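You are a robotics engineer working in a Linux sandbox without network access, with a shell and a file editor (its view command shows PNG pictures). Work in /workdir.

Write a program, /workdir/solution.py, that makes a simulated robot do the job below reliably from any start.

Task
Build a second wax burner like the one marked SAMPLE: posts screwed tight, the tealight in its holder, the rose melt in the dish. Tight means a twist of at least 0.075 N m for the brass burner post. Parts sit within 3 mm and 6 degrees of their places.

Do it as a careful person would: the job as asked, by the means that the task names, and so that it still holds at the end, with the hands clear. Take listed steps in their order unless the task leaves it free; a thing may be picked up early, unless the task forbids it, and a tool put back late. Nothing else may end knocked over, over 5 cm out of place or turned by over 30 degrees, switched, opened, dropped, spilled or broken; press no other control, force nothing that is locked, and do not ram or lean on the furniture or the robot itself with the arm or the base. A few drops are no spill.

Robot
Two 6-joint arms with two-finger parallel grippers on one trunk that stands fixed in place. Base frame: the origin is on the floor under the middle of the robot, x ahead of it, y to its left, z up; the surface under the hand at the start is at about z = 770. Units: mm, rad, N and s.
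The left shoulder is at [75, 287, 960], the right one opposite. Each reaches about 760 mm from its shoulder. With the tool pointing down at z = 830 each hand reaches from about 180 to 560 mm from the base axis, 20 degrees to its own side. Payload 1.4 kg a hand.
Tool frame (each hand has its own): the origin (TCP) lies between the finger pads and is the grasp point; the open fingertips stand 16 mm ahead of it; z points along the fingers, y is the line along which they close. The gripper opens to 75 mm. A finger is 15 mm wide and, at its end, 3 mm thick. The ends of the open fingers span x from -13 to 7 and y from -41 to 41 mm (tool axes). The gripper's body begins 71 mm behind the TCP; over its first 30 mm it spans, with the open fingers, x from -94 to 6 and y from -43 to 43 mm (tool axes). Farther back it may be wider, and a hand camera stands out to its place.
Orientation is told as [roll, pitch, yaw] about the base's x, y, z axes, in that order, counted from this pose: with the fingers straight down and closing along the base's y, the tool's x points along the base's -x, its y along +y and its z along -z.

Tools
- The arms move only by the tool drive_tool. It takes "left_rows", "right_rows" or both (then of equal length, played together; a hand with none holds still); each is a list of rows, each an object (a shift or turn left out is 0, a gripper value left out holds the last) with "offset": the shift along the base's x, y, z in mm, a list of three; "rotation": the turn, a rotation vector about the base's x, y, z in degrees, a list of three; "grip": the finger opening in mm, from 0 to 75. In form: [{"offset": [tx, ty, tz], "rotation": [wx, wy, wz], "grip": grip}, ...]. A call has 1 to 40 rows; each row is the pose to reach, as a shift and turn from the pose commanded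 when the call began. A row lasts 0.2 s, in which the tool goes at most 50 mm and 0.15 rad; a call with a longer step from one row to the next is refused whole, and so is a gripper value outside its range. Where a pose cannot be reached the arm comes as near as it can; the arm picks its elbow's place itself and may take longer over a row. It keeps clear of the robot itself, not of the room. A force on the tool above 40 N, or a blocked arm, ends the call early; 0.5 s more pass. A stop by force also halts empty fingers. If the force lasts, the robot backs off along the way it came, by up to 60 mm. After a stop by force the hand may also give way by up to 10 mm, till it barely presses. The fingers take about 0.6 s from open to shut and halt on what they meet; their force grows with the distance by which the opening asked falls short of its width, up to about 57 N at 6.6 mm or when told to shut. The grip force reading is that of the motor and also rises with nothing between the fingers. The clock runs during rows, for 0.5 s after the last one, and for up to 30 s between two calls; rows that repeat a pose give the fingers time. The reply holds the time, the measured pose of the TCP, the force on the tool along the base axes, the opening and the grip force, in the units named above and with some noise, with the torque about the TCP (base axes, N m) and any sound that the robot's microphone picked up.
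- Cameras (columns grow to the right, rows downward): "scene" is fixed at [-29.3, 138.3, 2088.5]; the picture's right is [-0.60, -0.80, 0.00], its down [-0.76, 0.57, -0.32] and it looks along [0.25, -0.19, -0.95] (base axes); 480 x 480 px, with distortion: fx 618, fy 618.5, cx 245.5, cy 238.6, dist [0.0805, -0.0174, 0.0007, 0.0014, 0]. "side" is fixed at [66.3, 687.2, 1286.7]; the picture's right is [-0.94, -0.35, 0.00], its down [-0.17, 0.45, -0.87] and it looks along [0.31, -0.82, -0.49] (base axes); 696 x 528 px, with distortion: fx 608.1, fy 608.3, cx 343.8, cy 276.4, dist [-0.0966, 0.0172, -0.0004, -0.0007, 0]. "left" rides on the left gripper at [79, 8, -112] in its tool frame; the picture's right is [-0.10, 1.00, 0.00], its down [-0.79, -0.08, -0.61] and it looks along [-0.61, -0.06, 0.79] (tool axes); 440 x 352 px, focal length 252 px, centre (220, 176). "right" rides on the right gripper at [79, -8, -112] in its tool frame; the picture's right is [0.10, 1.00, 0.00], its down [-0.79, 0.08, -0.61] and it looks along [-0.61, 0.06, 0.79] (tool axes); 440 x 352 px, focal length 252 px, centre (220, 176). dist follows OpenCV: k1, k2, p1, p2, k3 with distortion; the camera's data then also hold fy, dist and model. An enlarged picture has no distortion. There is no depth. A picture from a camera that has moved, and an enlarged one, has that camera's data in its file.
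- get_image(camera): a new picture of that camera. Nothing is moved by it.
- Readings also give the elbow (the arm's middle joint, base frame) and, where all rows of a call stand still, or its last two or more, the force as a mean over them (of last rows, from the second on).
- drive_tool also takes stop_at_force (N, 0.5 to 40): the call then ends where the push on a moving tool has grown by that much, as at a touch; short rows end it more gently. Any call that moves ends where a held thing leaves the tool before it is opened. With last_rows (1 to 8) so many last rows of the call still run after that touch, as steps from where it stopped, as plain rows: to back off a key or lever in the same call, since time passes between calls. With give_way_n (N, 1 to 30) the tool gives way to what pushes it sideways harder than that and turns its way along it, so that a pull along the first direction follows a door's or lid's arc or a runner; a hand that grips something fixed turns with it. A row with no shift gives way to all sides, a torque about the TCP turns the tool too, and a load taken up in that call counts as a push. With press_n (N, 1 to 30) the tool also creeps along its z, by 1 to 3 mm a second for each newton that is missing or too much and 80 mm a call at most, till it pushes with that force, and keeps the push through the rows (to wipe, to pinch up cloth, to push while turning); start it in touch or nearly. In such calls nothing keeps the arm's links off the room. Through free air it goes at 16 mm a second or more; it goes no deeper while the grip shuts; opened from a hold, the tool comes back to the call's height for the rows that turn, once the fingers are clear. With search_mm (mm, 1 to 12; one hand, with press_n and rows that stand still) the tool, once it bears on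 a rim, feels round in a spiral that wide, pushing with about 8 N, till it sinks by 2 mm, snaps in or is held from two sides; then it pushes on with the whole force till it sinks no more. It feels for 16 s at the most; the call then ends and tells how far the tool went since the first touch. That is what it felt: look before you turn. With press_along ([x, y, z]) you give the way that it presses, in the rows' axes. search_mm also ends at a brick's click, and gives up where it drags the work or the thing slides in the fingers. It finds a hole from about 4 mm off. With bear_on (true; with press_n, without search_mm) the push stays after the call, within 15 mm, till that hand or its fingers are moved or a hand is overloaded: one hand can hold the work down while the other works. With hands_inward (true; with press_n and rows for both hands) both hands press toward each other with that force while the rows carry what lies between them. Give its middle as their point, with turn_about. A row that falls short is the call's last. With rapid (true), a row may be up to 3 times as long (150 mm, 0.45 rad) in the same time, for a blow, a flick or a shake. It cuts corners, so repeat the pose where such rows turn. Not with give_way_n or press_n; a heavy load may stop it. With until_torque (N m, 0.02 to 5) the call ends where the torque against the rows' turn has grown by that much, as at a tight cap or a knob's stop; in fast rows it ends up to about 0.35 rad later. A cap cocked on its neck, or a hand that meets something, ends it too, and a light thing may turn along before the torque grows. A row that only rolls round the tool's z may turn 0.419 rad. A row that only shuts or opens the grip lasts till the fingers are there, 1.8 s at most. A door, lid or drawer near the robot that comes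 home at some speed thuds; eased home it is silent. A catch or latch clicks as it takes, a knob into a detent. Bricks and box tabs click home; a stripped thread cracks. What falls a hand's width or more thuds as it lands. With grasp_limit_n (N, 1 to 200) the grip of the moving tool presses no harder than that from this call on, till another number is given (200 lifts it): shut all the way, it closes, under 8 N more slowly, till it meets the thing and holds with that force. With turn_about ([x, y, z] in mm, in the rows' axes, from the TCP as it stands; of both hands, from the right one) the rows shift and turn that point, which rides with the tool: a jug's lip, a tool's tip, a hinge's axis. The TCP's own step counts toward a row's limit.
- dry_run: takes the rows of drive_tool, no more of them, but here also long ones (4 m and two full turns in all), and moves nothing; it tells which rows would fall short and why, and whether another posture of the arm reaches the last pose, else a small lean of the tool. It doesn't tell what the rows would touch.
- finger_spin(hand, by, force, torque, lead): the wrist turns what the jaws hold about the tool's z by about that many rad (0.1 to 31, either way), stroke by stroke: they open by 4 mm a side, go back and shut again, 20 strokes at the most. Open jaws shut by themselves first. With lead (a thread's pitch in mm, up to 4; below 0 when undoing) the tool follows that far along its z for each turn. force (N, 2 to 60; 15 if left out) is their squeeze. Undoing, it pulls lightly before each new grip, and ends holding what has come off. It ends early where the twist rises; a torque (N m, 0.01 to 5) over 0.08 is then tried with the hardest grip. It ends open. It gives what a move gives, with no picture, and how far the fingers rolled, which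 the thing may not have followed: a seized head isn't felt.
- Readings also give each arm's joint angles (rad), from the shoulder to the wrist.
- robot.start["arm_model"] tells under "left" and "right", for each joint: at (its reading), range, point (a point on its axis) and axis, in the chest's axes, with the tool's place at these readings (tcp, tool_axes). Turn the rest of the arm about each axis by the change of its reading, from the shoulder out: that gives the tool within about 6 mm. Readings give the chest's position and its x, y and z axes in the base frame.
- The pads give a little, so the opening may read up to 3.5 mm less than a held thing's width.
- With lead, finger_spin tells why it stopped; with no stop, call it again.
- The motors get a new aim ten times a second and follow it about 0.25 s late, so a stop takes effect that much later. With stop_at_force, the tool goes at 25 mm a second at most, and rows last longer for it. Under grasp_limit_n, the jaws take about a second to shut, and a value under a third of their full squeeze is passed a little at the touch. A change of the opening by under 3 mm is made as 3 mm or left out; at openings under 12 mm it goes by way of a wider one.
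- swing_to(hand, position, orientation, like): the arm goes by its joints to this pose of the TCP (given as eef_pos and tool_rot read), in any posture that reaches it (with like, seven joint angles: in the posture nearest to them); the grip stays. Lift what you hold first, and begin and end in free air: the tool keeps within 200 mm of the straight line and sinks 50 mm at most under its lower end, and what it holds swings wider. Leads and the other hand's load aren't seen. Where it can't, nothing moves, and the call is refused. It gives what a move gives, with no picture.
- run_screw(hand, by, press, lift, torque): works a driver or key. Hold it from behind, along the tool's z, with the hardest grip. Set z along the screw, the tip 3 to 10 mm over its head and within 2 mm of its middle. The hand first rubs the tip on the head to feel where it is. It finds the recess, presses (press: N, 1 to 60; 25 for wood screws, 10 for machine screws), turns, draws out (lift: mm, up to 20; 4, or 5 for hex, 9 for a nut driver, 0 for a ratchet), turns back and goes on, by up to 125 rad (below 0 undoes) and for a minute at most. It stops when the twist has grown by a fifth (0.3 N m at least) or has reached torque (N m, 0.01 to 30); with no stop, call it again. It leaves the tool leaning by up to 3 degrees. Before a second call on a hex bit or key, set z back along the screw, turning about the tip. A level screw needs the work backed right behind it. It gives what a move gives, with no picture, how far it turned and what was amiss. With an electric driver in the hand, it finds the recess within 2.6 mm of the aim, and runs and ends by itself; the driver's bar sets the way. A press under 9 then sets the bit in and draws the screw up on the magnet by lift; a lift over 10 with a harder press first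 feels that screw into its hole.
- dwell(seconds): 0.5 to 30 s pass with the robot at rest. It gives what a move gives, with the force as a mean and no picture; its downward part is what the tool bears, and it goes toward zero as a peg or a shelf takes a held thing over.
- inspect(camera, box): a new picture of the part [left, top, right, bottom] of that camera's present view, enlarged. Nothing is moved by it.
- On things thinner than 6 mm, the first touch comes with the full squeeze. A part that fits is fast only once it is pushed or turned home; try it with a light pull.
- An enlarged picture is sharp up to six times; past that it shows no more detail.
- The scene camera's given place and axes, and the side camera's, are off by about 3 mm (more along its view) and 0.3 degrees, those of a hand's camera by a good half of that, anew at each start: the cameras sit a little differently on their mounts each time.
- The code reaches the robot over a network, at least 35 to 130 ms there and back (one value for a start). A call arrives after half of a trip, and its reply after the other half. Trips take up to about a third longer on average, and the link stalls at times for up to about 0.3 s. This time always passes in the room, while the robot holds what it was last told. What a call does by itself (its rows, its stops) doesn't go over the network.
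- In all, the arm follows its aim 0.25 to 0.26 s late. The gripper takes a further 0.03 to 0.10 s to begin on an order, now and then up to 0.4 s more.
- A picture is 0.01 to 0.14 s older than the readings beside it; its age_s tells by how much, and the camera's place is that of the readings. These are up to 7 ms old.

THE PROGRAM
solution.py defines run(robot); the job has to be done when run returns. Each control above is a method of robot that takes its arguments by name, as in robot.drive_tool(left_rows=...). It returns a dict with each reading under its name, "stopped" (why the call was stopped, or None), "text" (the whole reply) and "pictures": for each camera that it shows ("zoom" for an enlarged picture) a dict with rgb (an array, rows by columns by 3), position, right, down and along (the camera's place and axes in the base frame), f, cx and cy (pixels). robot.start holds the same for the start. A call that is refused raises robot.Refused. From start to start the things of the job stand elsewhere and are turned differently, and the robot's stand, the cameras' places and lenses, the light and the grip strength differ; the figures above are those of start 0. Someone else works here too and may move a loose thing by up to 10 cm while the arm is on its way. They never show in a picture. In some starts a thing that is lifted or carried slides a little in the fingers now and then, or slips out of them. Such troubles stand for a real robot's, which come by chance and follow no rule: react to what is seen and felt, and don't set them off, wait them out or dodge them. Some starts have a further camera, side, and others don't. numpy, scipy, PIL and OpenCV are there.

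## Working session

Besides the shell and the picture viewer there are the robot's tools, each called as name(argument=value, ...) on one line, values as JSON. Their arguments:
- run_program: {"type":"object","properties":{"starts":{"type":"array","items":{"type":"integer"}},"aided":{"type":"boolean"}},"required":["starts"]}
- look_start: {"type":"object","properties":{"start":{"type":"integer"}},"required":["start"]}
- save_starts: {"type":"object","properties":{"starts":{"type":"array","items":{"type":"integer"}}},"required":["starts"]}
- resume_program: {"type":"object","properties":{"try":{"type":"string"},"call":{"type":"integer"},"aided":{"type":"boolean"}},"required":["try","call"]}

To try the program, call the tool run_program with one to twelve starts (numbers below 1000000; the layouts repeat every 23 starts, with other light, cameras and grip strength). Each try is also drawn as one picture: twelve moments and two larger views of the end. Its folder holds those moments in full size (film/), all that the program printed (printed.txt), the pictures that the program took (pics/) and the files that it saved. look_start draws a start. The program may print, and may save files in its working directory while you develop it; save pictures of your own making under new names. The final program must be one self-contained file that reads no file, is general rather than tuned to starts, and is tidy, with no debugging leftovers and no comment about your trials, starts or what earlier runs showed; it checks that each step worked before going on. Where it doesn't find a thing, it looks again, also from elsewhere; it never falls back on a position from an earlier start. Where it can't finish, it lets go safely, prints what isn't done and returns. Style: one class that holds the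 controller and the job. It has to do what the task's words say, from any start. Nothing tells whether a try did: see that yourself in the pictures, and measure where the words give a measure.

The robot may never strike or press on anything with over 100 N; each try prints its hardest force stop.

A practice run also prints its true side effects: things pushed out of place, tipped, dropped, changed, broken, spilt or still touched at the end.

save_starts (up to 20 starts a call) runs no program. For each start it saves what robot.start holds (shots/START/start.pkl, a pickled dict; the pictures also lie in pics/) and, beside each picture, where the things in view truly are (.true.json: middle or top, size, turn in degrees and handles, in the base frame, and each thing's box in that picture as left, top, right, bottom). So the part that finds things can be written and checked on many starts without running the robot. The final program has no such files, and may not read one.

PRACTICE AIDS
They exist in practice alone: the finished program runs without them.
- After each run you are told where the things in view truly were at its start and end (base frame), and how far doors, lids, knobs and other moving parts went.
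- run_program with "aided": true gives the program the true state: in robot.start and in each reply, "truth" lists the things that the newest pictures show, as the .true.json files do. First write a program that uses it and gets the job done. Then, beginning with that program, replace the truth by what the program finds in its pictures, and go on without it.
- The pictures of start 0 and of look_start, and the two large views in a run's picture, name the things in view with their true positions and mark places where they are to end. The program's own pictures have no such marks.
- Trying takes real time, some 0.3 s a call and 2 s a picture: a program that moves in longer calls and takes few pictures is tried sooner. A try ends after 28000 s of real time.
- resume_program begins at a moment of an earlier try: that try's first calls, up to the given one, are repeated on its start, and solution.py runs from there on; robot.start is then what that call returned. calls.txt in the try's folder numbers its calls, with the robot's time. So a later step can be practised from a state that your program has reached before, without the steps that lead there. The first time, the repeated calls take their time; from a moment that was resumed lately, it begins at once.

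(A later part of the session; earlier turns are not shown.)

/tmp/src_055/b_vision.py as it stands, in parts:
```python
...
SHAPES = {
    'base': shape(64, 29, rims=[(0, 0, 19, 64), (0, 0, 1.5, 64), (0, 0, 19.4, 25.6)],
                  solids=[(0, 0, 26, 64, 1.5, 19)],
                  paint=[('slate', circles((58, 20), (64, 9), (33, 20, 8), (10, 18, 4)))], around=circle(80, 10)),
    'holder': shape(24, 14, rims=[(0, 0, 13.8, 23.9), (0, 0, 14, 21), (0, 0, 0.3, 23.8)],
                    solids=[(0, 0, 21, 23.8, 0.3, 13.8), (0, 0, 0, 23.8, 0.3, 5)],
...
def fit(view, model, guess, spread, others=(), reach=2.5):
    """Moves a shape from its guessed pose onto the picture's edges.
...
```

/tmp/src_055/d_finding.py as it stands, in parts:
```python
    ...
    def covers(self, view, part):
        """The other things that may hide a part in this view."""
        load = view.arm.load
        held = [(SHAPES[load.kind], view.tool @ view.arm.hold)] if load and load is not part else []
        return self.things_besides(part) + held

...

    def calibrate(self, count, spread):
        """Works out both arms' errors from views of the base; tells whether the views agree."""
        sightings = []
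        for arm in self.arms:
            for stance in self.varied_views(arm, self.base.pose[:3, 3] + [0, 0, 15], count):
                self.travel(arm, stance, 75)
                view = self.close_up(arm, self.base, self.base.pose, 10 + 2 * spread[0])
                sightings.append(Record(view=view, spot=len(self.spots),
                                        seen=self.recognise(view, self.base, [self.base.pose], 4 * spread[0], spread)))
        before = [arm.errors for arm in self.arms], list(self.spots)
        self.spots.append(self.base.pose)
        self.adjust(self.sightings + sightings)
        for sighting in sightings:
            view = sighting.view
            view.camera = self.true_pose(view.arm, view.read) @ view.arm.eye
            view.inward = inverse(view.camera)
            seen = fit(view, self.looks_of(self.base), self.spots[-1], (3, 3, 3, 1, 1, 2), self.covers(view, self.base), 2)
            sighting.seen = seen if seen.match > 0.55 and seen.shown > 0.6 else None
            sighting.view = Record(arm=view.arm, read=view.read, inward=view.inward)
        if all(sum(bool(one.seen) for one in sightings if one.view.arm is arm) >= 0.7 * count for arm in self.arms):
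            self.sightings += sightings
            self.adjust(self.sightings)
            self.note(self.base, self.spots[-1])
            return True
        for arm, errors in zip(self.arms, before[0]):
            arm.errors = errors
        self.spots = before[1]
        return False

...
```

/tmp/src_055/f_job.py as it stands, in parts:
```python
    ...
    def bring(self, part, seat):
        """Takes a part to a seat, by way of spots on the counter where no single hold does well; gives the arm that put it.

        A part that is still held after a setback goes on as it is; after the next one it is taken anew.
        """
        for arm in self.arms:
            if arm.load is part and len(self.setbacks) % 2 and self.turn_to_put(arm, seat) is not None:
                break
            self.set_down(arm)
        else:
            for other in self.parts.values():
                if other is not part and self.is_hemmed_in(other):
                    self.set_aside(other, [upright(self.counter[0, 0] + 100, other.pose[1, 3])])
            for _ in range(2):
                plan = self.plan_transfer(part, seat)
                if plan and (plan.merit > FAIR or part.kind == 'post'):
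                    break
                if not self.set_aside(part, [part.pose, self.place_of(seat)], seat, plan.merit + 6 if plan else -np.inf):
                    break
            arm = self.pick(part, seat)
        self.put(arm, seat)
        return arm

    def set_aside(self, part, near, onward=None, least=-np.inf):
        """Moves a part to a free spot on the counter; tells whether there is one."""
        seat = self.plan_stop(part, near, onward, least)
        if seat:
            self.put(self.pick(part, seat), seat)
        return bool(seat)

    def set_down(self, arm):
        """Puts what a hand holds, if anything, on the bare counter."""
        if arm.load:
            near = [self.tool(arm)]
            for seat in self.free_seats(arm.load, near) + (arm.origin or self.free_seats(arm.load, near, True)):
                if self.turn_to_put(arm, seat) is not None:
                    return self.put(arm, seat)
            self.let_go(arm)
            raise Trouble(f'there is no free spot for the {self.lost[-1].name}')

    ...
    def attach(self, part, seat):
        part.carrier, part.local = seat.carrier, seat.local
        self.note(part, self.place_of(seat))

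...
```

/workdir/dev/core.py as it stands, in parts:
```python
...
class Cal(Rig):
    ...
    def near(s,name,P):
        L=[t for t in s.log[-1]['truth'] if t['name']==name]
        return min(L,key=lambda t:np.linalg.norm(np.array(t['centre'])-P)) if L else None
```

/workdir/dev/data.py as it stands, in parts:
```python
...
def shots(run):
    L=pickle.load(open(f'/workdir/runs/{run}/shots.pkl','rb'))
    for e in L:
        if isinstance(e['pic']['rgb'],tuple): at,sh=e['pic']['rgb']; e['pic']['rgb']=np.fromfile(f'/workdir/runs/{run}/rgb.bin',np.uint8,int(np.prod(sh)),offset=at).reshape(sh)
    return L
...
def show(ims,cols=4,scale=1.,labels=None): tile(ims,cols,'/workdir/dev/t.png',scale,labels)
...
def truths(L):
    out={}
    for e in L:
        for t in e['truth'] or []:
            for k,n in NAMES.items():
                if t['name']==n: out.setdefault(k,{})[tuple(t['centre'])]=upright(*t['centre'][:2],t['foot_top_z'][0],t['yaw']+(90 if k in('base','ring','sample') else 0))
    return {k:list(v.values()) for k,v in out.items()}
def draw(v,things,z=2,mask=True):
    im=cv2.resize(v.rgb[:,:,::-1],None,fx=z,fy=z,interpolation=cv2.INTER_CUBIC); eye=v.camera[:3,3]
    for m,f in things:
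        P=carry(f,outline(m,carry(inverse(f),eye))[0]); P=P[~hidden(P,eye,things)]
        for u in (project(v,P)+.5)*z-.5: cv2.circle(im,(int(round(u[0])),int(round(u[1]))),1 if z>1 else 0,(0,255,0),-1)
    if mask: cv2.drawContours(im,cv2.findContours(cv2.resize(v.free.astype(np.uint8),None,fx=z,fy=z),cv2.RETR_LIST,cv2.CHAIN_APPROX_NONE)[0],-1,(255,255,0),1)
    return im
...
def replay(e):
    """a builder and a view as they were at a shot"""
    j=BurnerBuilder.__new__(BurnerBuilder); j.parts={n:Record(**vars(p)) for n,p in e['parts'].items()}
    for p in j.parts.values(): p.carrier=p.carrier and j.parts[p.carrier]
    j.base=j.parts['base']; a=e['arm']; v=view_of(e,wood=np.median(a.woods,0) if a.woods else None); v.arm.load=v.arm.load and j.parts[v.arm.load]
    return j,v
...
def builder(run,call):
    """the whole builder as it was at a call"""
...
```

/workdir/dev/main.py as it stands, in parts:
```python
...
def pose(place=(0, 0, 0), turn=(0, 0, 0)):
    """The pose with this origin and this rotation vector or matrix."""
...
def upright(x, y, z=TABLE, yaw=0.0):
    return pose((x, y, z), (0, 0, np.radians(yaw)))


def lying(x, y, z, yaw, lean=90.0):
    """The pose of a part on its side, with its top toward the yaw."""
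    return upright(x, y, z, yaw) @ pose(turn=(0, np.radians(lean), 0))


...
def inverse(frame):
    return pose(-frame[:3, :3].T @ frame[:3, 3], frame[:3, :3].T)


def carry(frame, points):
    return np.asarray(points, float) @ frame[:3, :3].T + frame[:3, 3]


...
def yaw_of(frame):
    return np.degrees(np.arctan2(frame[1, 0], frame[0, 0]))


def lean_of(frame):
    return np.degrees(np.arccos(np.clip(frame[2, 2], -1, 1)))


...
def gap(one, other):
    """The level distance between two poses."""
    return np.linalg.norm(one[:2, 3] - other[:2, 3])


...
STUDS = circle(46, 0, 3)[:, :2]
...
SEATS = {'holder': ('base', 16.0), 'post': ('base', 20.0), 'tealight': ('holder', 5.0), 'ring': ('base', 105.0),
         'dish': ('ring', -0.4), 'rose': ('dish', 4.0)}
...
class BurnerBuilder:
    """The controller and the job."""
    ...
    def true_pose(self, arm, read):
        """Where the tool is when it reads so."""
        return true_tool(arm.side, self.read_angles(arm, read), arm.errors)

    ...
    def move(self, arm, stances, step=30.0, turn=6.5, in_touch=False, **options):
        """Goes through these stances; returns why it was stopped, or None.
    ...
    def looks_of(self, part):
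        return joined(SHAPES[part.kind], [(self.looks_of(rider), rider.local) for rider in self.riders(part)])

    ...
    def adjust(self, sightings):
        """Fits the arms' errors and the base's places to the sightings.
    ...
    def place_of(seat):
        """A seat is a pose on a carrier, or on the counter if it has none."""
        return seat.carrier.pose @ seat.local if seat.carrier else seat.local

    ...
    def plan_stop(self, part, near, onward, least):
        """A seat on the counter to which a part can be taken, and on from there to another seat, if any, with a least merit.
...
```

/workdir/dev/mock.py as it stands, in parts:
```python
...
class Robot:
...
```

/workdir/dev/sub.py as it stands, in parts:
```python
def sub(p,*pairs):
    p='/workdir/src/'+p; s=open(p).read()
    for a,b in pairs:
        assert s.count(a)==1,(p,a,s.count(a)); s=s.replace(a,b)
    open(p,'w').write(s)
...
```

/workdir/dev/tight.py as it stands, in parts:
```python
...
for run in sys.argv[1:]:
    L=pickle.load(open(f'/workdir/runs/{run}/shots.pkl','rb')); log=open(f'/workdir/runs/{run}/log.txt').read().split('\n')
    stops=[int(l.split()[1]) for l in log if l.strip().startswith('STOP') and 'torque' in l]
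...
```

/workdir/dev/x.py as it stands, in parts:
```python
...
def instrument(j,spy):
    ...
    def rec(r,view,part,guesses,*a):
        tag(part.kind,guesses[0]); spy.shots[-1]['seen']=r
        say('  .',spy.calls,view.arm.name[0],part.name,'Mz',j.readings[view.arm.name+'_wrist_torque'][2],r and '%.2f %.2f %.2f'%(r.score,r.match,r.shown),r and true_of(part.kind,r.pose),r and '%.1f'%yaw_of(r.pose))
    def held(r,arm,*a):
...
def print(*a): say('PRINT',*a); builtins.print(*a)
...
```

View /workdir/runs/056_start1224/film.png

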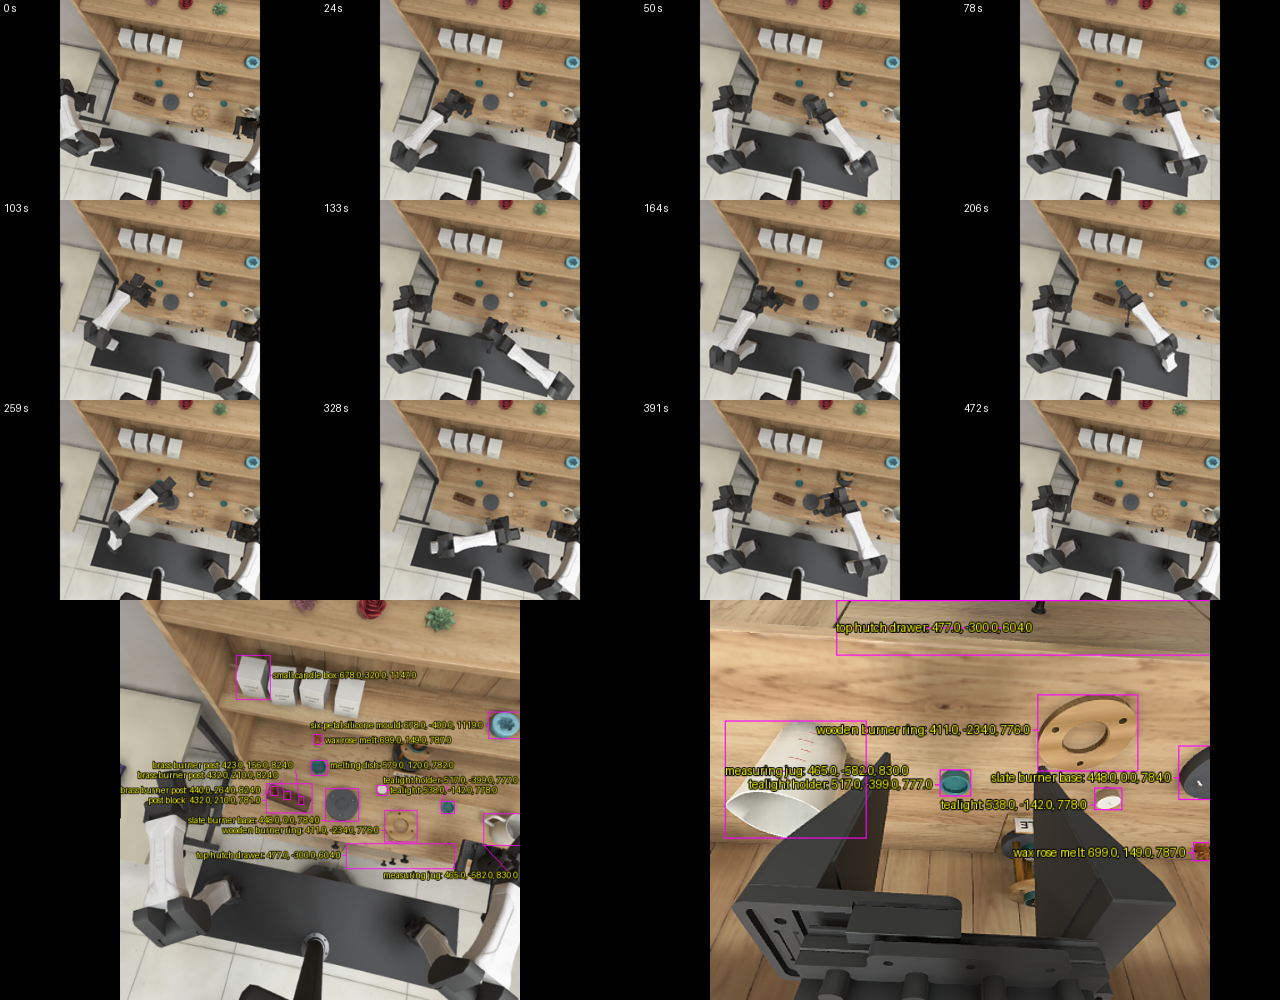

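```bash
cd /workdir/dev; cat data.py | head -70; sed -n 150,330p ../src/b_vision.py
```

```text
import pickle,glob,sys,os,numpy as np,cv2
sys.path.append('/workdir/dev')
from tile import tile
np.set_printoptions(precision=2,suppress=True,linewidth=170)
def shots(run):
    L=pickle.load(open(f'/workdir/runs/{run}/shots.pkl','rb'))
    for e in L:
        if isinstance(e['pic']['rgb'],tuple): at,sh=e['pic']['rgb']; e['pic']['rgb']=np.fromfile(f'/workdir/runs/{run}/rgb.bin',np.uint8,int(np.prod(sh)),offset=at).reshape(sh)
    return L
def bgr(e): return e['pic']['rgb'][:,:,::-1].copy()
def show(ims,cols=4,scale=1.,labels=None): tile(ims,cols,'/workdir/dev/t.png',scale,labels)
import main as M
from main import *
def start_of(run): return int(run.split('start')[1])
def view_of(e,errors=None,wood=None):
    arm=Record(**vars(e['arm']))
    if errors is not None:
        arm.errors=errors
    j=BurnerBuilder.__new__(BurnerBuilder)
    read=j.camera_of(e['pic'])@inverse(arm.mount); tool=j.true_pose(arm,read)
    v=make_view(e['pic'],tool@arm.eye,tool,arm.opening); v.tool=tool; v.read=read; v.arm=arm; v.rgb=e['pic']['rgb']
    v.wood=wood if wood is not None else arm.wood if getattr(arm,'wood',None) is not None else wood_tone(v,[])
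    return v
NAMES={'base':'slate burner base','ring':'wooden burner ring','dish':'melting dish','holder':'tealight holder','tealight':'tealight','rose':'wax rose melt','post':'brass burner post','block':'post block','sample':'sample wax burner'}
def truths(L):
    out={}
    for e in L:
        for t in e['truth'] or []:
            for k,n in NAMES.items():
                if t['name']==n: out.setdefault(k,{})[tuple(t['centre'])]=upright(*t['centre'][:2],t['foot_top_z'][0],t['yaw']+(90 if k in('base','ring','sample') else 0))
    return {k:list(v.values()) for k,v in out.items()}
def draw(v,things,z=2,mask=True):
    im=cv2.resize(v.rgb[:,:,::-1],None,fx=z,fy=z,interpolation=cv2.INTER_CUBIC); eye=v.camera[:3,3]
    for m,f in things:
        P=carry(f,outline(m,carry(inverse(f),eye))[0]); P=P[~hidden(P,eye,things)]
        for u in (project(v,P)+.5)*z-.5: cv2.circle(im,(int(round(u[0])),int(round(u[1]))),1 if z>1 else 0,(0,255,0),-1)
    if mask: cv2.drawContours(im,cv2.findContours(cv2.resize(v.free.astype(np.uint8),None,fx=z,fy=z),cv2.RETR_LIST,cv2.CHAIN_APPROX_NONE)[0],-1,(255,255,0),1)
    return im
RUNS=sorted(os.path.basename(p) for p in glob.glob('/workdir/runs/014_*'))
def replay(e):
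    """a builder and a view as they were at a shot"""
    j=BurnerBuilder.__new__(BurnerBuilder); j.parts={n:Record(**vars(p)) for n,p in e['parts'].items()}
    for p in j.parts.values(): p.carrier=p.carrier and j.parts[p.carrier]
    j.base=j.parts['base']; a=e['arm']; v=view_of(e,wood=np.median(a.woods,0) if a.woods else None); v.arm.load=v.arm.load and j.parts[v.arm.load]
    return j,v
def shot(L,c): return [e for e in L if e['call']==c][0]
def builder(run,call):
    """the whole builder as it was at a call"""
    import mock
    L=shots(run); e=[e for e in L if e['call']<=call][-1]; j=BurnerBuilder(mock.Robot(start_of(run)))
    j.parts={n:Record(**vars(p)) for n,p in e['parts'].items()}
    for p in j.parts.values(): p.carrier=p.carrier and j.parts[p.carrier]
    j.base=j.parts['base']; j.work=j.base.pose
    for a in j.arms:
        old=[x['arm'] for x in L if x['call']<=call and x['arm'].name==a.name][-1]
        for k in('errors','hold','woods','mount','eye','opening'): setattr(a,k,getattr(old,k))
        a.load=old.load and j.parts[old.load] if e['arm'].name==a.name else None
    j.lay_out(); return j
        return points[outer], ways[outer]
    return points, ways


def hidden(points, eye, things):
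    """Which points lie behind one of the things, each a shape and its pose."""
    result = np.zeros(points.shape[:-1], bool)
    for model, frame in things:
        local = carry(inverse(frame), points)
        ray = carry(inverse(frame), eye) - local
        rise = np.where(np.abs(ray[..., 2]) < 1e-6, 1e-6, ray[..., 2])
        for x, y, inner, outer, low, high in model.solids:
            ends = np.sort([(low + 0.15 - local[..., 2]) / rise, (high - 0.15 - local[..., 2]) / rise], 0).clip(0, 1)
            start, way = local[..., :2] - [x, y], ray[..., :2]
            nearest = np.clip(-np.sum(start * way, -1) / np.sum(way * way, -1), *ends)
            spans = np.linalg.norm(start + np.stack([*ends, nearest])[..., None] * way, axis=-1)
            result |= (ends[1] > ends[0]) & (spans[2] < outer - 0.15) & (spans[:2].max(0) > inner + 0.15)
    return result


# ---------------------------------------------------------------- pictures

def project(view, points):
    """Array coordinates (column, row) of points given in the base frame."""
    local = carry(view.inward, points)
    return view.centre + view.focal * local[..., :2] / np.maximum(local[..., 2:], 1.0)


def sample(image, pixels):
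    """An image's values at these array coordinates; zero outside."""
    count = pixels.size // 2
    rows = np.zeros((count // 1000 + 1, 1000, 2), np.float32)
    rows.reshape(-1, 2)[:count] = pixels.reshape(-1, 2)
    values = cv2.remap(image, rows, None, cv2.INTER_LINEAR)
    return values.reshape(rows.size // 2, -1)[:count].reshape(pixels.shape[:-1] + image.shape[2:])


def make_view(picture, camera, tool, opening):
    """A picture with its camera's pose, its tones, and the pixels that the fingers leave free."""
    colours = cv2.GaussianBlur(picture['rgb'].astype(np.float32) / 255, (0, 0), 0.7)
    view = Record(lab=cv2.cvtColor(colours, cv2.COLOR_RGB2LAB), camera=camera, inward=inverse(camera),
                  focal=picture['f'], centre=np.array([picture['cx'], picture['cy']]) - 0.5,
                  free=np.zeros(colours.shape[:2], np.float32), tones={})
    view.free[2:-2, 2:-2] = 1
    pieces = [[(x, side * (opening / 2 + out), z + 1.5) for z, back, thick in pair for x in (8, back - 2)
               for out in (-1.5, thick + 3)] for side in (1, -1) for pair in zip(WEB, WEB[1:])]
    for piece in pieces + [list(product((8, -94), (-55, 55), (-54, -90)))]:
        cv2.fillConvexPoly(view.free, cv2.convexHull(project(view, carry(tool, piece)).astype(np.int32)), 0)
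    view.logs = np.log(colours + 0.03) @ np.float32([[0.3, 1, 0], [0.5, -1, 1], [0.2, 0, -1]])
    return view


def without(view, things):
    """A copy of a view in which some things, each a shape and its pose, are blanked out."""
    view = Record(**{**vars(view), 'free': view.free.copy(), 'tones': {}})
    for model, frame in things:
        points = carry(frame, circles((model.radius + 2, 0), (model.radius + 2, model.height)))
        if carry(view.inward, points)[:, 2].min() > 20:
            cv2.fillConvexPoly(view.free, cv2.convexHull(project(view, points).astype(np.int32)), 0)
    return view


def wood_tone(view, known):
    """The tone of the counter's wood: at first what most of the counter shows, later what is like the known tones."""
    if not known:
        pixels = project(view, grid(130, 350, 10) + [555, -50, TABLE])
        return np.median(sample(view.logs, pixels)[sample(view.free, pixels) > 0.99], 0)
    logs, tone = view.logs[view.free > 0], np.median(known, 0)
    woody = (np.abs(logs - tone) < [1, 0.1, 0.15]).all(1)
    return np.median(logs[woody], 0) if woody.any() else tone


def toned(view, tone):
    """How much each pixel has this tone, from 0 to 1."""
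    if tone not in view.tones:
        mean, spread = np.float32(TONES[tone])
        view.tones[tone] = view.free / (1 + (np.sum(((view.logs - view.wood - mean) / spread) ** 2, -1) / 4) ** 3)
    return view.tones[tone]


def pixels_per_mm(view, frame):
    return view.focal / max(carry(view.inward, frame[:3, 3])[2], 50)


def silhouette(view, model, frame, crack):
    """The pixels that have a shape's tone, with glints and creases up to so many mm wide filled in."""
    brush = cv2.getStructuringElement(cv2.MORPH_ELLIPSE, (2 * int(crack / 2 * pixels_per_mm(view, frame)) + 1,) * 2)
    blob = cv2.morphologyEx(np.uint8(toned(view, model.paint[0][0]) > 0.25), cv2.MORPH_CLOSE, brush)
    return binary_fill_holes(blob).astype(np.float32)


def contrasts(view, model, frame):
    """The image in which to look for a shape's edges."""
    if not model.ragged:
        return view.lab
    return cv2.GaussianBlur(np.dstack([20 * silhouette(view, model, frame, 4)] * 3), (0, 0), 1)


def edge_normals(view, points, ways):
    pixels = project(view, points)
    along = project(view, points + 0.1 * ways) - pixels
    return pixels, along[..., ::-1] * [1, -1] / (np.linalg.norm(along, axis=-1, keepdims=True) + 1e-9)


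def paint_scores(view, model, frame, shifts, others=()):
    """For each shift of a shape, how well the picture's tones bear it out, from 0 to 1."""
    def share(tone, points, covers):
        """The share of the points in view that have the tone; a few unseen ones count against it."""
        points = carry(frame, points)
        points = points[~hidden(points, view.camera[:3, 3], covers)]
        if not len(points):
            return np.full(len(shifts), 0.5)
        pixels = project(view, points + shifts[:, None])
        return sample(toned(view, tone), pixels).mean(1) / sample(view.free, pixels).mean(1).clip(0.6)

    score = np.mean([share(tone, points, [(model, frame), *others]) for tone, points in model.paint], 0)
    return score * (1 - share(model.paint[0][0], model.around, [(model, frame)])) ** 2 if len(model.around) else score


def edge_scores(view, model, frame, shifts, slack, others=()):
    """For each shift of a shape, how well the picture's edges bear it out, from 0 to 1."""
    eye = view.camera[:3, 3]
    points, ways = outline(model, carry(inverse(frame), eye))
    points, ways = carry(frame, points), ways @ frame[:3, :3].T
    shown = ~hidden(points, eye, [(model, frame)])
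    points = points[shown] + shifts[:, None]
    pixels, normals = edge_normals(view, points, ways[shown])
    blur = max(0.6, slack * pixels_per_mm(view, frame))
    soft = cv2.GaussianBlur(contrasts(view, model, frame), (0, 0), blur)
    strength = np.linalg.norm(sample(soft, pixels + blur * normals) - sample(soft, pixels - blur * normals), axis=-1)
    shown = (sample(view.free, pixels) > 0.99) & ~hidden(points, eye, others)
    return np.mean(np.where(shown, strength / (strength + 8), 0.12), 1)


def grid(half_x, half_y, step):
    xs, ys = (step * np.arange(-round(half / step), round(half / step) + 1) for half in (half_x, half_y))
    return np.array([(x, y, 0) for x in xs for y in ys], float)


def likely_poses(view, model, guesses, shifts, others=(), count=3):
    """The poses, among all shifts of all guesses, at which a shape is most likely; the best come first."""
    if not len(shifts):
        return []
    scores = np.array([paint_scores(view, model, guess, shifts, others) for guess in guesses])
    if model.paint[0][0] == 'pale':
        tops = shape(0, 0, rims=[rim for rim in model.rims if rim[:3] == (0, 0, 11)])
        scores = np.sqrt(scores) * 1.6 * np.array([edge_scores(view, tops, guess, shifts, 1.6, others) for guess in guesses])
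    places = np.array([guess[:3, 3] + shifts for guess in guesses])
    result = []
    while len(result) < count and scores.max() > 0.3:
        which, shift = np.unravel_index(np.argmax(scores), scores.shape)
        result.append(pose(shifts[shift]) @ guesses[which])
        scores[np.linalg.norm(places - places[which, shift], axis=2) < max(15, model.radius / 2)] = 0
    return result


def slide(view, model, frame, shifts, others=()):
    """The pose shifted to where the picture's edges and tones bear a shape out best."""
    scores = edge_scores(view, model, frame, shifts, 0.9, others) * (0.3 + paint_scores(view, model, frame, shifts, others))
    return pose(shifts[np.argmax(scores)]) @ frame


def turn_to_marks(view, marks, frame, others=()):
    """The pose turned so that its three marks (studs, posts or holes) lie where the picture shows them."""
    shifts = circle(46, 0, 360) @ frame[:3, :3].T
    total = sum(np.roll(paint_scores(view, mark, frame, shifts, others) / 2 if mark.paint else 0 * shifts[:, 0], -120 * i)
                + np.roll(edge_scores(view, mark, frame, shifts, 0.5, others), -120 * i) for i, mark in enumerate(marks))
    turns = np.arange(-60, 61)
    return frame @ upright(0, 0, 0, turns[np.argmax(total[turns] * (1 - np.abs(turns) / 2000))])


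def fit(view, model, guess, spread, others=(), reach=2.5):
    """Moves a shape from its guessed pose onto the picture's edges.

    spread: how far the guess may be off along and about its own axes (mm, degrees).
    Gives the pose, the share of the edge points in view that match, and the share that is in view.
    """
    stiffness = np.diag(1 / np.r_[spread[:3], np.radians(spread[3:]), model.fuzz / max(model.radius, 1)] ** 2)
    frame, swell, scale, eye = guess, 0.0, pixels_per_mm(view, guess), view.camera[:3, 3]
    image, least = contrasts(view, model, guess), max(1.5, (2.5 if model.ragged else 0.6) * scale)
```

```bash
cd /workdir/dev; sed -n 330,400p ../src/b_vision.py; cat > /tmp/r.py <<'E'
from data import *
import mock
run='056_start1224'; L=shots(run)
E=[e for e in L if 11<=e['call']<=46]
j=BurnerBuilder(mock.Robot(1208))
j.base.pose=E[0]['guess']
S=[]
for e in E:
    _,v=replay(e); a=j.arms[e['arm'].name=='right']
    for k in('mount','eye','woods'): setattr(a,k,getattr(e['arm'],k))
    v.arm=a
    S.append(Record(view=v,spot=0,seen=e['seen']))
j.spots=[j.base.pose]; j.adjust(S)
for a in j.arms: print((a.errors/np.r_[[np.radians(1)]*6,1,1,1,[np.radians(1)]*2]).round(1))
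print(j.spots[0][:3,3],yaw_of(j.spots[0]),truths(L)['base'][0][:3,3],yaw_of(truths(L)['base'][0]))
ims=[]
for s in S:
    v=s.view; old=v.inward@s.seen.pose
    v.camera=j.true_pose(v.arm,v.read)@v.arm.eye; v.inward=inverse(v.camera)
    f=fit(v,j.looks_of(j.base),j.spots[-1],(3,3,3,1,1,2),[],2)
    P=v.camera@old
    print(v.arm.name,'%.2f %.2f'%(f.match,f.shown),(P-j.spots[0])[:3,3],'%.1f'%yaw_of(P),'%.1f'%lean_of(P),'first %.2f'%s.seen.match)
    ims.append(cv2.resize(draw(v,[(SHAPES['base'],f.pose)],1),(440,352)))
show(ims[:3]+ims[9:12],3,1.)
E
PYTHONPATH=.:$PYTHONPATH python3 /tmp/r.py
```

```text
    def placed(points, step):
        return carry(frame @ pose(step[:3], step[3:6]), points * (1 + (swell + step[6]) * np.array([1, 1, 0])))

    for width in np.geomspace(max(reach * scale, least), least, 6):
        points, ways = outline(model, carry(inverse(frame), eye))
        world = carry(frame, points)
        pixels, normals = edge_normals(view, placed(points, np.zeros(7)), ways @ frame[:3, :3].T)
        facing = ~hidden(world, eye, [(model, frame)])
        shown = facing & (sample(view.free, pixels) > 0.99) & ~hidden(world, eye, others)
        if shown.sum() < 10:
            return Record(pose=guess, match=0.0, shown=0.0, doubt=np.eye(6))
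        points, normals = points[shown], normals[shown]
        found, trust = seek_edges(image, pixels[shown], normals, width)
        for noise in np.maximum(width / np.array([2, 3, 5, 7]), least / 5):
            misses = np.array([np.sum((project(view, placed(points, step)) - found) * normals, 1)
                               for step in 1e-4 * np.eye(8, 7, -1)])
            slopes, miss = (misses[1:] - misses[0]) / 1e-4, misses[0]
            weighed = slopes * trust / (noise ** 2 + miss ** 2) / 4
            step = np.linalg.solve(weighed @ slopes.T + stiffness,
                                   -weighed @ miss - stiffness @ np.r_[twist(inverse(guess) @ frame), swell])
            frame, swell = frame @ pose(step[:3], step[3:6]), swell + step[6]
    stiffness[:6] /= 1000
    if model.foot:
        foot = fit(view, SHAPES[model.foot], frame, spread, others, 2)
        frame = foot.pose if foot.match > 0.6 and foot.shown > 0.5 else frame
    return Record(pose=frame, match=np.mean(trust * (np.abs(miss) < 0.45 * least)), shown=shown.sum() / facing.sum(),
                  doubt=np.linalg.inv(weighed @ slopes.T + stiffness)[:6, :6])


def seek_edges(image, pixels, normals, width):
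    """For each point the best edge within so many pixels along its normal, and how far to trust it."""
    offsets, blur = np.linspace(-width, width, 25), max(0.7, width / 8)
    spots = pixels[:, None] + normals[:, None] * offsets[:, None]
    across, along = blur * normals[:, None], normals[:, None, ::-1] * [blur, -blur]
    change = sum(side * sample(image, spots + side * across + step * along) for side in (1, -1) for step in (-1.5, 0, 1.5))
    profile = np.linalg.norm(change, axis=2) / 3
    middle = profile[:, 1:-1]
    merit = (middle >= profile[:, :-2]) * (middle > profile[:, 2:]) * middle / (middle + 8)
    best = np.argmax(merit * np.exp(-0.7 * (offsets[1:-1] / width) ** 2), 1)
    before, peak, after = (profile[np.arange(len(best)), best + i] for i in range(3))
    shift = offsets[best + 1] + width / 24 * ((before - after) / np.minimum(before - 2 * peak + after, -1e-6)).clip(-1, 1)
    return pixels + normals * shift[:, None], np.clip(peak / 5, 0, 1) ** 2 * (merit.max(1) > 0)


def examine(view, model, guesses, shifts, spread, others=(), marks=None):
    """Finds a shape in a view; gives the best fit with a score from 0 to 1, or None."""
    best = None
    for frame in likely_poses(view, model, guesses, shifts, others):
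        ray = frame[:3, 3] - view.camera[:3, 3]
        depths = np.outer(np.arange(-(spread[2] // 5), spread[2] // 5 + 1), 10 * ray / np.linalg.norm(ray))
        frame = slide(view, model, frame, np.vstack([grid(12, 12, 1.5) + depth for depth in depths]), others)
        if marks:
            frame = fit(view, model, frame, [*spread[:5], 0.1], others, 2.5 + spread[3] / 2).pose
            frame = turn_to_marks(view, marks, frame, others)
        seen = fit(view, model, frame, spread, others, 2.5 + (0 if marks else spread[5] / 2))
        seen.score = seen.match * painted(view, model, seen.pose, others) * min(1, seen.shown / 0.4)
        if best is None or seen.score > best.score:
            best = seen
    return best


def painted(view, model, frame, others):
    return min(1, paint_scores(view, model, frame, np.zeros((1, 3)), others)[0] / 0.45)


def end_for_end(model, frame):
    return frame @ pose((0, 0, model.height), (np.pi, 0, 0))


def right_way_round(sights, frame):
[-0.1  0.3  0.6 -1.4  0.8  2.9 -3.8  0.2 -1.   0.2 -1.3]
[-0.1  0.   0.5 -1.3  0.9 -1.4 -2.9 -2.9  1.2 -0.2 -0.4]
[447.9    1.48 770.  ] 61.29855465229137 [448.   0. 770.] -179.0
left 0.74 1.00 [ 0.5  -1.42  0.12] 61.2 0.2 first 0.76
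left 0.79 1.00 [ 1.14 -0.08  0.  ] 61.3 0.2 first 0.80
left 0.70 1.00 [ 1.71  1.23 -0.43] 61.4 0.1 first 0.70
left 0.69 1.00 [ 1.34  1.71 -0.19] 61.4 0.0 first 0.69
left 0.77 1.00 [ 1.57 -0.37  0.02] 61.6 0.1 first 0.77
left 0.32 1.00 [-1.3  -2.51 -0.16] 61.1 0.1 first 0.81
left 0.21 1.00 [-2.25 -2.24 -1.39] 61.2 0.1 first 0.75
left 0.39 1.00 [-2.59 -1.54 -0.  ] 61.2 0.2 first 0.84
left 0.16 1.00 [ 0.82  3.75 -0.5 ] 61.6 0.3 first 0.82
right 0.76 1.00 [0.26 0.55 0.02] 61.3 0.1 first 0.76
right 0.77 1.00 [ 1.1  -0.86 -0.88] 61.2 0.1 first 0.76
right 0.76 1.00 [ 1.41 -1.24 -0.4 ] 61.3 0.1 first 0.76
right 0.71 1.00 [ 1.18 -1.49  0.34] 61.3 0.1 first 0.71
right 0.77 1.00 [ 1.01 -0.42  0.15] 61.0 0.1 first 0.78
right 0.84 1.00 [-1.09  2.28 -0.2 ] 61.4 0.0 first 0.85
right 0.83 1.00 [-1.23  1.67 -0.74] 61.5 0.0 first 0.82
right 0.82 1.00 [-1.23  1.54  0.29] 61.4 0.1 first 0.82
right 0.85 1.00 [-1.12 -1.43 -0.39] 61.2 0.3 first 0.85
```

```bash
cd /workdir/dev; cat > /tmp/e.py <<'E'
from sub import *
sub('d_finding.py',("""            view = sighting.view
            view.camera = self.true_pose(view.arm, view.read) @ view.arm.eye
            view.inward = inverse(view.camera)
            seen = fit(view, self.looks_of(self.base), self.spots[-1], (3, 3, 3, 1, 1, 2), self.covers(view, self.base), 2)
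""","""            view, guesses = sighting.view, [self.spots[-1]]
            view.camera = self.true_pose(view.arm, view.read) @ view.arm.eye
            if sighting.seen:
                guesses.append(view.camera @ view.inward @ sighting.seen.pose)
            view.inward = inverse(view.camera)
            seen = max((fit(view, self.looks_of(self.base), guess, (3, 3, 3, 1, 1, 2), self.covers(view, self.base), 2)
                        for guess in guesses if np.linalg.norm((guess - guesses[0])[:3, 3]) < 8), key=lambda one: one.match)
"""))
E
PYTHONPATH=. python3 /tmp/e.py; ./mk job; ./lg ../runs/056_start1226 | awk '/DROP/{f=1} f{print}' | cut -c1-170 | head -50
cat > /tmp/r2.py <<'E'
from data import *
import mock
for run in sorted(os.path.basename(p) for p in glob.glob('/workdir/runs/05[356]_*')):
    L=shots(run); calls=[int(l.split()[0]) for l in open(f'/workdir/runs/{run}/log.txt') if ' calibrate' in l and l[0].isdigit()]
    E=[e for e in L if e['call']>calls[0] and e['tag']=='base'][:18]
    j=BurnerBuilder(mock.Robot(1208)); j.base.pose=E[0]['guess']; S=[]
    for e in E:
        _,v=replay(e); a=j.arms[e['arm'].name=='right']
        for k in('mount','eye','woods'): setattr(a,k,getattr(e['arm'],k))
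        v.arm=a; S.append(Record(view=v,spot=0,seen=e['seen']))
    j.spots=[j.base.pose]; j.adjust(S); R=[]
    for s in S:
        v=s.view
        R.append(np.linalg.norm((j.true_pose(v.arm,v.read)@v.arm.eye@v.inward@s.seen.pose-j.spots[0])[:3,3]) if s.seen else np.nan)
    R=np.array(R); print(run,np.sort(R[:9])[[4,6,8]].round(1),np.sort(R[9:])[[4,6,8]].round(1))
E
PYTHONPATH=.:$PYTHONPATH python3 /tmp/r2.py
```

```text
2219 solution.py
DROP post row 2 [402. 267. 829.]
 STOP 400 the held thing left the tool [0.01, -0.04, 0.01] [0.9, -0.2, 0.4]
400 !!! go Trouble(the left arm was stopped: the held thing left the tool)
400 796s let_go left
401 796s search 
405 802s spot_fallen post 3
 fallen 409 (array([390.4, 278.6, 776.9]), array([-0.97, -0.23, -0.07]), array([-86.2, 7.5, -50.6]))
409 807s mount_post 
409 807s set_aside post 3 seat:base 
409 807s pick post 3 seat:base
409 !!! reach Trouble(no hand can take hold of the post 3 as needed)
409 807s search 
412 843s spot_fallen post 3
 fallen 417 False
419 862s spot_fallen post 3
 fallen 423 (array([390.7, 280.1, 775.6]), array([-0.99, -0.14, 0.01]), array([-86.8, 13.1, -47.8]))
423 868s mount_post 
423 868s set_aside post 3 seat:base 
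423 868s pick post 3 seat:base
423 !!! reach Trouble(no hand can take hold of the post 3 as needed)
423 868s search 
426 902s spot_fallen post 3
 fallen 430 (array([389.3, 278.9, 773.6]), array([-0.99, -0.17, 0.03]), array([-88. , 10.9, -48.8]))
430 909s mount_post 
430 909s set_aside post 3 seat:base 
430 909s pick post 3 seat:base
430 !!! reach Trouble(no hand can take hold of the post 3 as needed)
430 909s search 
433 947s spot_fallen post 3
 fallen 438 False
440 967s spot_fallen post 3
 fallen 444 (array([389.2, 279.3, 776.1]), array([-0.99, -0.15, -0. ]), array([-88.3, 12.3, -47.9]))
444 971s mount_post 
444 971s set_aside post 3 seat:base 
444 971s pick post 3 seat:base
444 !!! reach Trouble(no hand can take hold of the post 3 as needed)
444 971s search 
447 1006s spot_fallen post 3
 fallen 451 (array([388.6, 277. , 779.3]), array([-0.99, -0.15, -0.01]), array([-88.9, 9.8, -45.2]))
451 1011s mount_post 
451 1011s set_aside post 3 seat:base 
451 1011s pick post 3 seat:base
451 !!! reach Trouble(no hand can take hold of the post 3 as needed)
PRINT Stopped: no hand can take hold of the post 3 as needed. Not done: post 2, post 3, the tealight, the ring, the dish, the rose
END 1043.3
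053_start1173 [1.5 1.7 2.4] [0.9 1.1 1.4]
053_start1176 [1.2 1.6 2.9] [1.1 1.4 2. ]
053_start1177 [0.7 1.  2. ] [0.9 1.1 2.1]
053_start1179 [0.8 0.9 1.2] [0.7 1.1 1.3]
053_start1187 [0.8 0.9 1.7] [0.9 1.1 1.5]
053_start1188 [1.6 1.9 2.4] [0.5 0.6 1.1]
053_start1189 [1.5 1.8 nan] [1.2 1.5 2.8]
053_start1190 [1.  1.1 1.8] [0.7 1.2 1.9]
053_start1191 [1.6 2.  2.2] [0.8 1.2 2.1]
053_start1192 [0.8 1.1 2.2] [0.9 1.  1.1]
053_start1193 [0.8 1.2 1.7] [1.  1.1 2. ]
053_start1195 [1.2 1.5 2.1] [1.4 1.7 2.5]
055_start1208 [1.5 1.7 4. ] [0.9 1.4 nan]
055_start1209 [1.2 1.4 2. ] [0.7 0.8 1.7]
055_start1210 [0.9 1.1 2.2] [0.9 1.6 2.5]
055_start1211 [0.9 1.3 2.3] [0.8 0.9 2.6]
055_start1212 [1.4 1.5 1.8] [1.4 1.4 2.5]
055_start1213 [1.  1.1 2.3] [0.8 0.9 1.9]
055_start1214 [1.5 1.8 2.5] [0.5 0.9 1.2]
055_start1215 [1.5 1.7 3.2] [0.6 0.9 1.4]
055_start1216 [1.5 1.8 3.1] [1.2 1.6 nan]
055_start1217 [1.2 2.  3.5] [1.6 1.9 2.1]
055_start1218 [1.9 2.  2.7] [0.5 0.7 1.6]
055_start1219 [1.8 2.2 3. ] [1.3 1.8 2.3]
056_start1198 [1.3 2.2 4.2] [1.5 2.2 2.6]
056_start1204 [1.5 1.9 2. ] [1.3 1.4 2.8]
056_start1220 [1.6 2.1 3.1] [1.4 1.9 2.8]
056_start1221 [1.1 1.6 2.9] [1.2 2.1 3.7]
056_start1222 [1.5 1.7 2.7] [0.7 0.8 1.4]
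056_start1223 [1.5 1.8 2.9] [0.8 1.1 1.9]
056_start1224 [2.2 3.  3.9] [1.9 2.  2.5]
056_start1225 [1.2 1.4 2.9] [1.  1.3 2.2]
056_start1226 [1.5 2.2 3. ] [1.8 2.  nan]
056_start1227 [0.9 1.2 1.5] [0.7 0.8 1.1]
056_start1228 [0.9 1.9 2.7] [0.6 1.  1.7]
056_start1229 [1.1 1.8 3.5] [0.9 1.2 1.4]
```

View /workdir/runs/056_start1226/film.png

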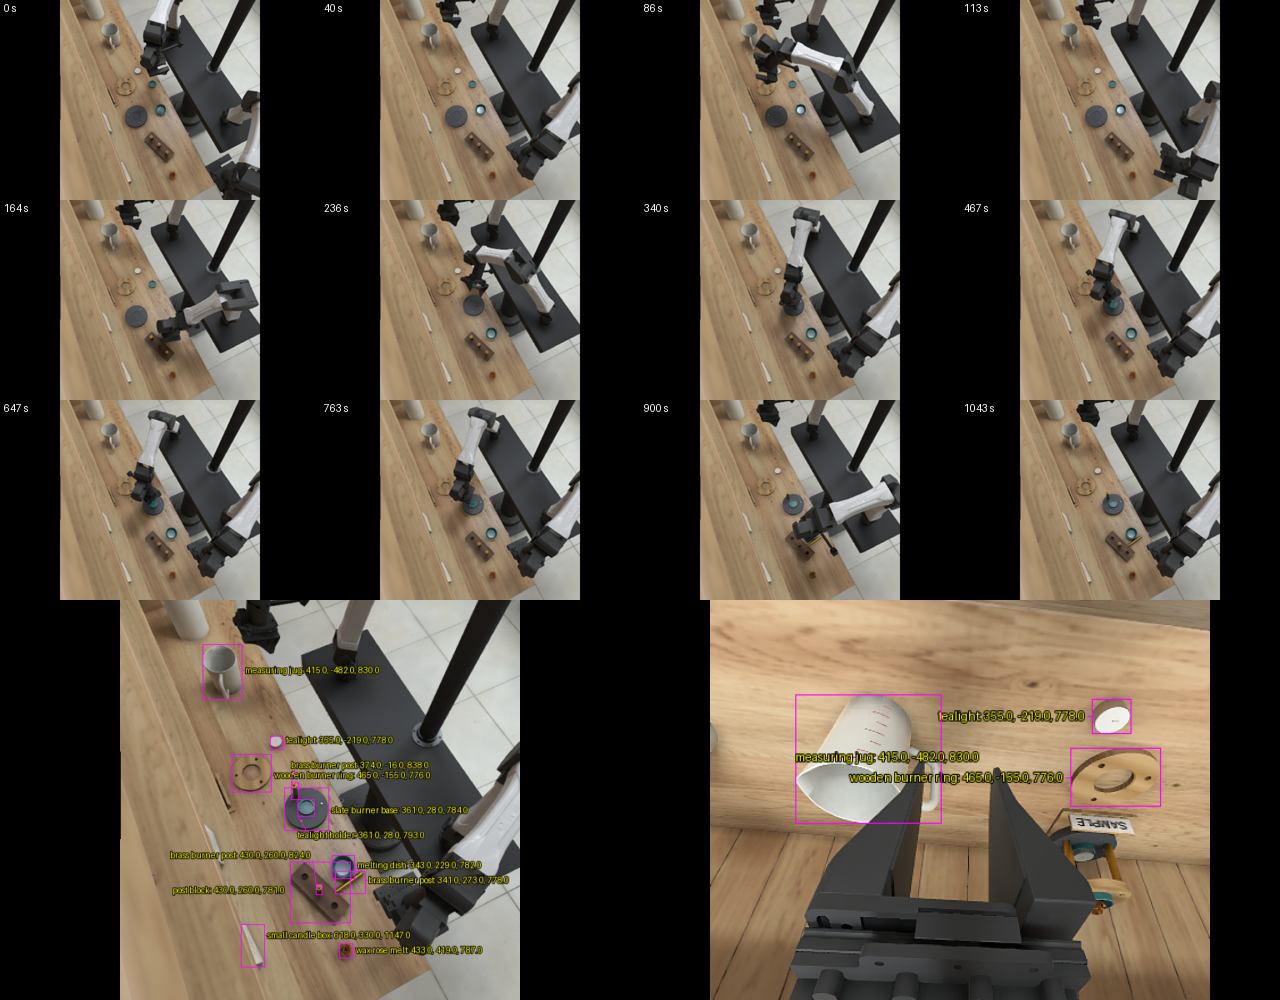

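```bash
cd /workdir/dev; cat > /tmp/e.py <<'E'
from sub import *
sub('f_job.py',("""                if not self.set_aside(part, [part.pose, self.place_of(seat)], seat, plan.merit + 6 if plan else -np.inf):
                    break
""","""                moved = self.set_aside(part, [part.pose, self.place_of(seat)], seat, plan.merit + 6 if plan else -np.inf)
                if not moved and (plan or not self.make_room(part)):
                    break
"""),("""    def set_down(self, arm):
""","""    def make_room(self, part):
        \"\"\"Moves the nearest loose part away from one that cannot be taken; tells whether there is one to move.\"\"\"
        middle = pose(carry(part.pose, (0, 0, SHAPES[part.kind].height / 2)))
        others = [other for other in self.parts.values() if other.kind in SEATS and other is not part and not other.carrier
                  and 0 < gap(other.pose, middle) - SHAPES[other.kind].radius < 90]
        return any(self.set_aside(other, [middle + (other.pose - middle) * 200 / gap(other.pose, middle)])
                   for other in sorted(others, key=lambda other: gap(other.pose, middle)))

    def set_down(self, arm):
"""))
E
PYTHONPATH=. python3 /tmp/e.py; ./mk job
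cat > /tmp/r3.py <<'E'
from data import *
import time
j=builder('056_start1226',425)
p=j.parts['post 3']; p.pose=lying(341,273,777.5,188)@pose((0,0,-48)); p.carrier=None
for a in j.arms: a.load=None
seat=Record(carrier=j.base,local=upright(*STUDS[1],24))
print({n:(None if q.pose is None else q.pose[:3,3].round(),q.carrier and q.carrier.name) for n,q in j.parts.items()})
def fake(part,near,onward=None,least=-np.inf):
    t=time.time(); s=j.plan_stop(part,near,onward,least); print('aside',part.name,near[0][:2,3],s and (s.local[:3,3],lean_of(s.local)),'%.0fs'%(time.time()-t))
    if s: j.attach(part,s)
    return bool(s)
j.set_aside=fake
print(fake(p,[p.pose,j.place_of(seat)],seat)); print(j.make_room(p)); print(fake(p,[p.pose,j.place_of(seat)],seat));print(fake(p,[p.pose,j.place_of(seat)],seat))
E
PYTHONPATH=.:$PYTHONPATH python3 /tmp/r3.py;  ./lg ../runs/056_start1204 | tail -42 | cut -c1-150
```

```text
2228 solution.py
{'sample': (array([ 632., -130.,  770.]), None), 'base': (array([362.,  27., 770.]), None), 'block': (array([431., 259., 770.]), None), 'post 1': (array([375., -17., 790.]), 'base'), 'post 2': (array([431., 259., 776.]), 'block'), 'post 3': (array([389., 280., 778.]), None), 'dish': (array([343., 228., 770.]), None), 'holder': (array([362.,  27., 786.]), 'base'), 'tealight': (array([ 357., -220.,  770.]), None), 'rose': (array([431., 418., 770.]), None), 'ring': (array([ 466., -154.,  770.]), None)}
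aside post 3 [388.53 279.68] None 66s
False
aside dish [350.14  73.21] (array([343.05, 188.24, 770.  ]), np.float64(0.0)) 1s
True
aside post 3 [388.53 279.68] (array([331.05, 276.24, 770.  ]), np.float64(0.0)) 3s
True
aside post 3 [331.05 276.24] (array([331.05, 276.24, 770.  ]), np.float64(0.0)) 3s
True
 . 857 l rose Mz -0.01 0.96 0.96 1.00 [-0.8 -0.4 0. ] 0.0
 ~ 859 z820 [ 0.2 -0.1 -0.7] [0.1, -1.4, 0.1]
 . 860 l rose Mz 0.0 0.94 0.94 1.00 [-1.2 -0. 0. ] 0.0
 ~ 862 z801 [-0.4 0.6 -0.5] [-0.8, -1.2, -0.3]
 plan left [335. 263. 801. 0. 15. -0.] [ 0. 0. 48.] 32 
 clasp 863 rose 30.7
 h 867 rose [ 5.5 -0.1 28.9] ax [-0.26 0. -0.96] m1.00 lean 0.2 [-1. -0.2 0.5] open 30.7
867 1889s put left seat:dish
DROP rose row 10 [360. 206. 920.]
 STOP 869 the held thing left the tool [-0.01, 0.01, -0.03] [-0.4, 0.2, -0.4]
869 !!! go Trouble(the left arm was stopped: the held thing left the tool)
869 1896s let_go left
870 1897s search 
 . 875 l rose Mz 0.05 0.67 0.95 1.00 [0.4 1.3 0. ] 0.0
 . 877 l rose Mz 0.0 0.96 0.96 1.00 [ 1.8 -0.7 0.1] 0.0
877 1906s install rose
877 1906s pick rose seat:dish
 . 880 l rose Mz -0.01 1.00 1.00 1.00 [1.8 0.8 0.2] -0.0
 ~ 882 z820 [-0.8 -0.4 -1.3] [0, -1, 0.2]
 . 883 l rose Mz 0.02 0.94 0.98 1.00 [1.5 0.9 0.1] -0.0
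 ~ 884 z801 [ 0.3 -0.3 1. ] [0.3, -0.3, 0.4]
 plan left [361. 238. 802. -90. 35. 0.] [ 0. 0. 48.] 20 
 clasp 885 rose 30.2
 h 889 rose [12.9 -0.2 28.2] ax [-0.57 0. -0.82] m1.00 lean 0.4 [-0.1 0.9 0.3] open 30.4
889 1921s put left seat:dish
 ~ 891 z955 [-0.1 -0.3 1.2] [0, 0.5, 0.9]
 . 892 l dish Mz -0.06 0.83 0.83 0.94 [-0.4 0.7 0.1] -63.7
 h 893 rose [13. -0.2 28.4] ax [-0.57 0. -0.82] m1.00 lean 0.2 [-1.1 0.5 1.7] open 30.7
 ~ 897 z955 [-0.8 0. 0.1] [0.9, 0.1, -1.1]
 ~ 899 z922 [-0.7 -0.1 -0.6] [0.1, 0.4, 0.1]
 . 900 l dish Mz 0.02 0.87 0.87 0.59 [-0.4 1.8 -0.1] -63.7
 h 901 rose [12.9 -0.2 28.3] ax [-0.58 0. -0.82] m1.00 lean 0.4 [-1.1 1.3 0.7] open 30.7
 ~ 903 z921 [ 0.2 0.4 -0.6] [-3.6, 1.5, -2.2]
 ~ 905 z916 [-0.4 -0.4 -0. ] [0.9, -0.4, 0]
 ~ 906 z911 [-0.4 0.3 0.3] [0.2, -0.2, 0.2]
 lower 906 True [-0.5 0.2 2.3] drop 0.0 [0.2, -0.2, 0.2]
 ~ 908 z913 [-0.1 0.4 -2. ] [-0.4, -0.2, -0.8]
 . 912 l dish Mz 0.01 0.88 0.88 1.00 [ 2.5 -0.3 0.5] -63.7
 s 913 rose (array([-1. , 0.3, 0. ]), 0.1) [ 2.2 -1.6 0.5]
 sits rose True
PRINT The wax burner is built.
END 1960.1
```

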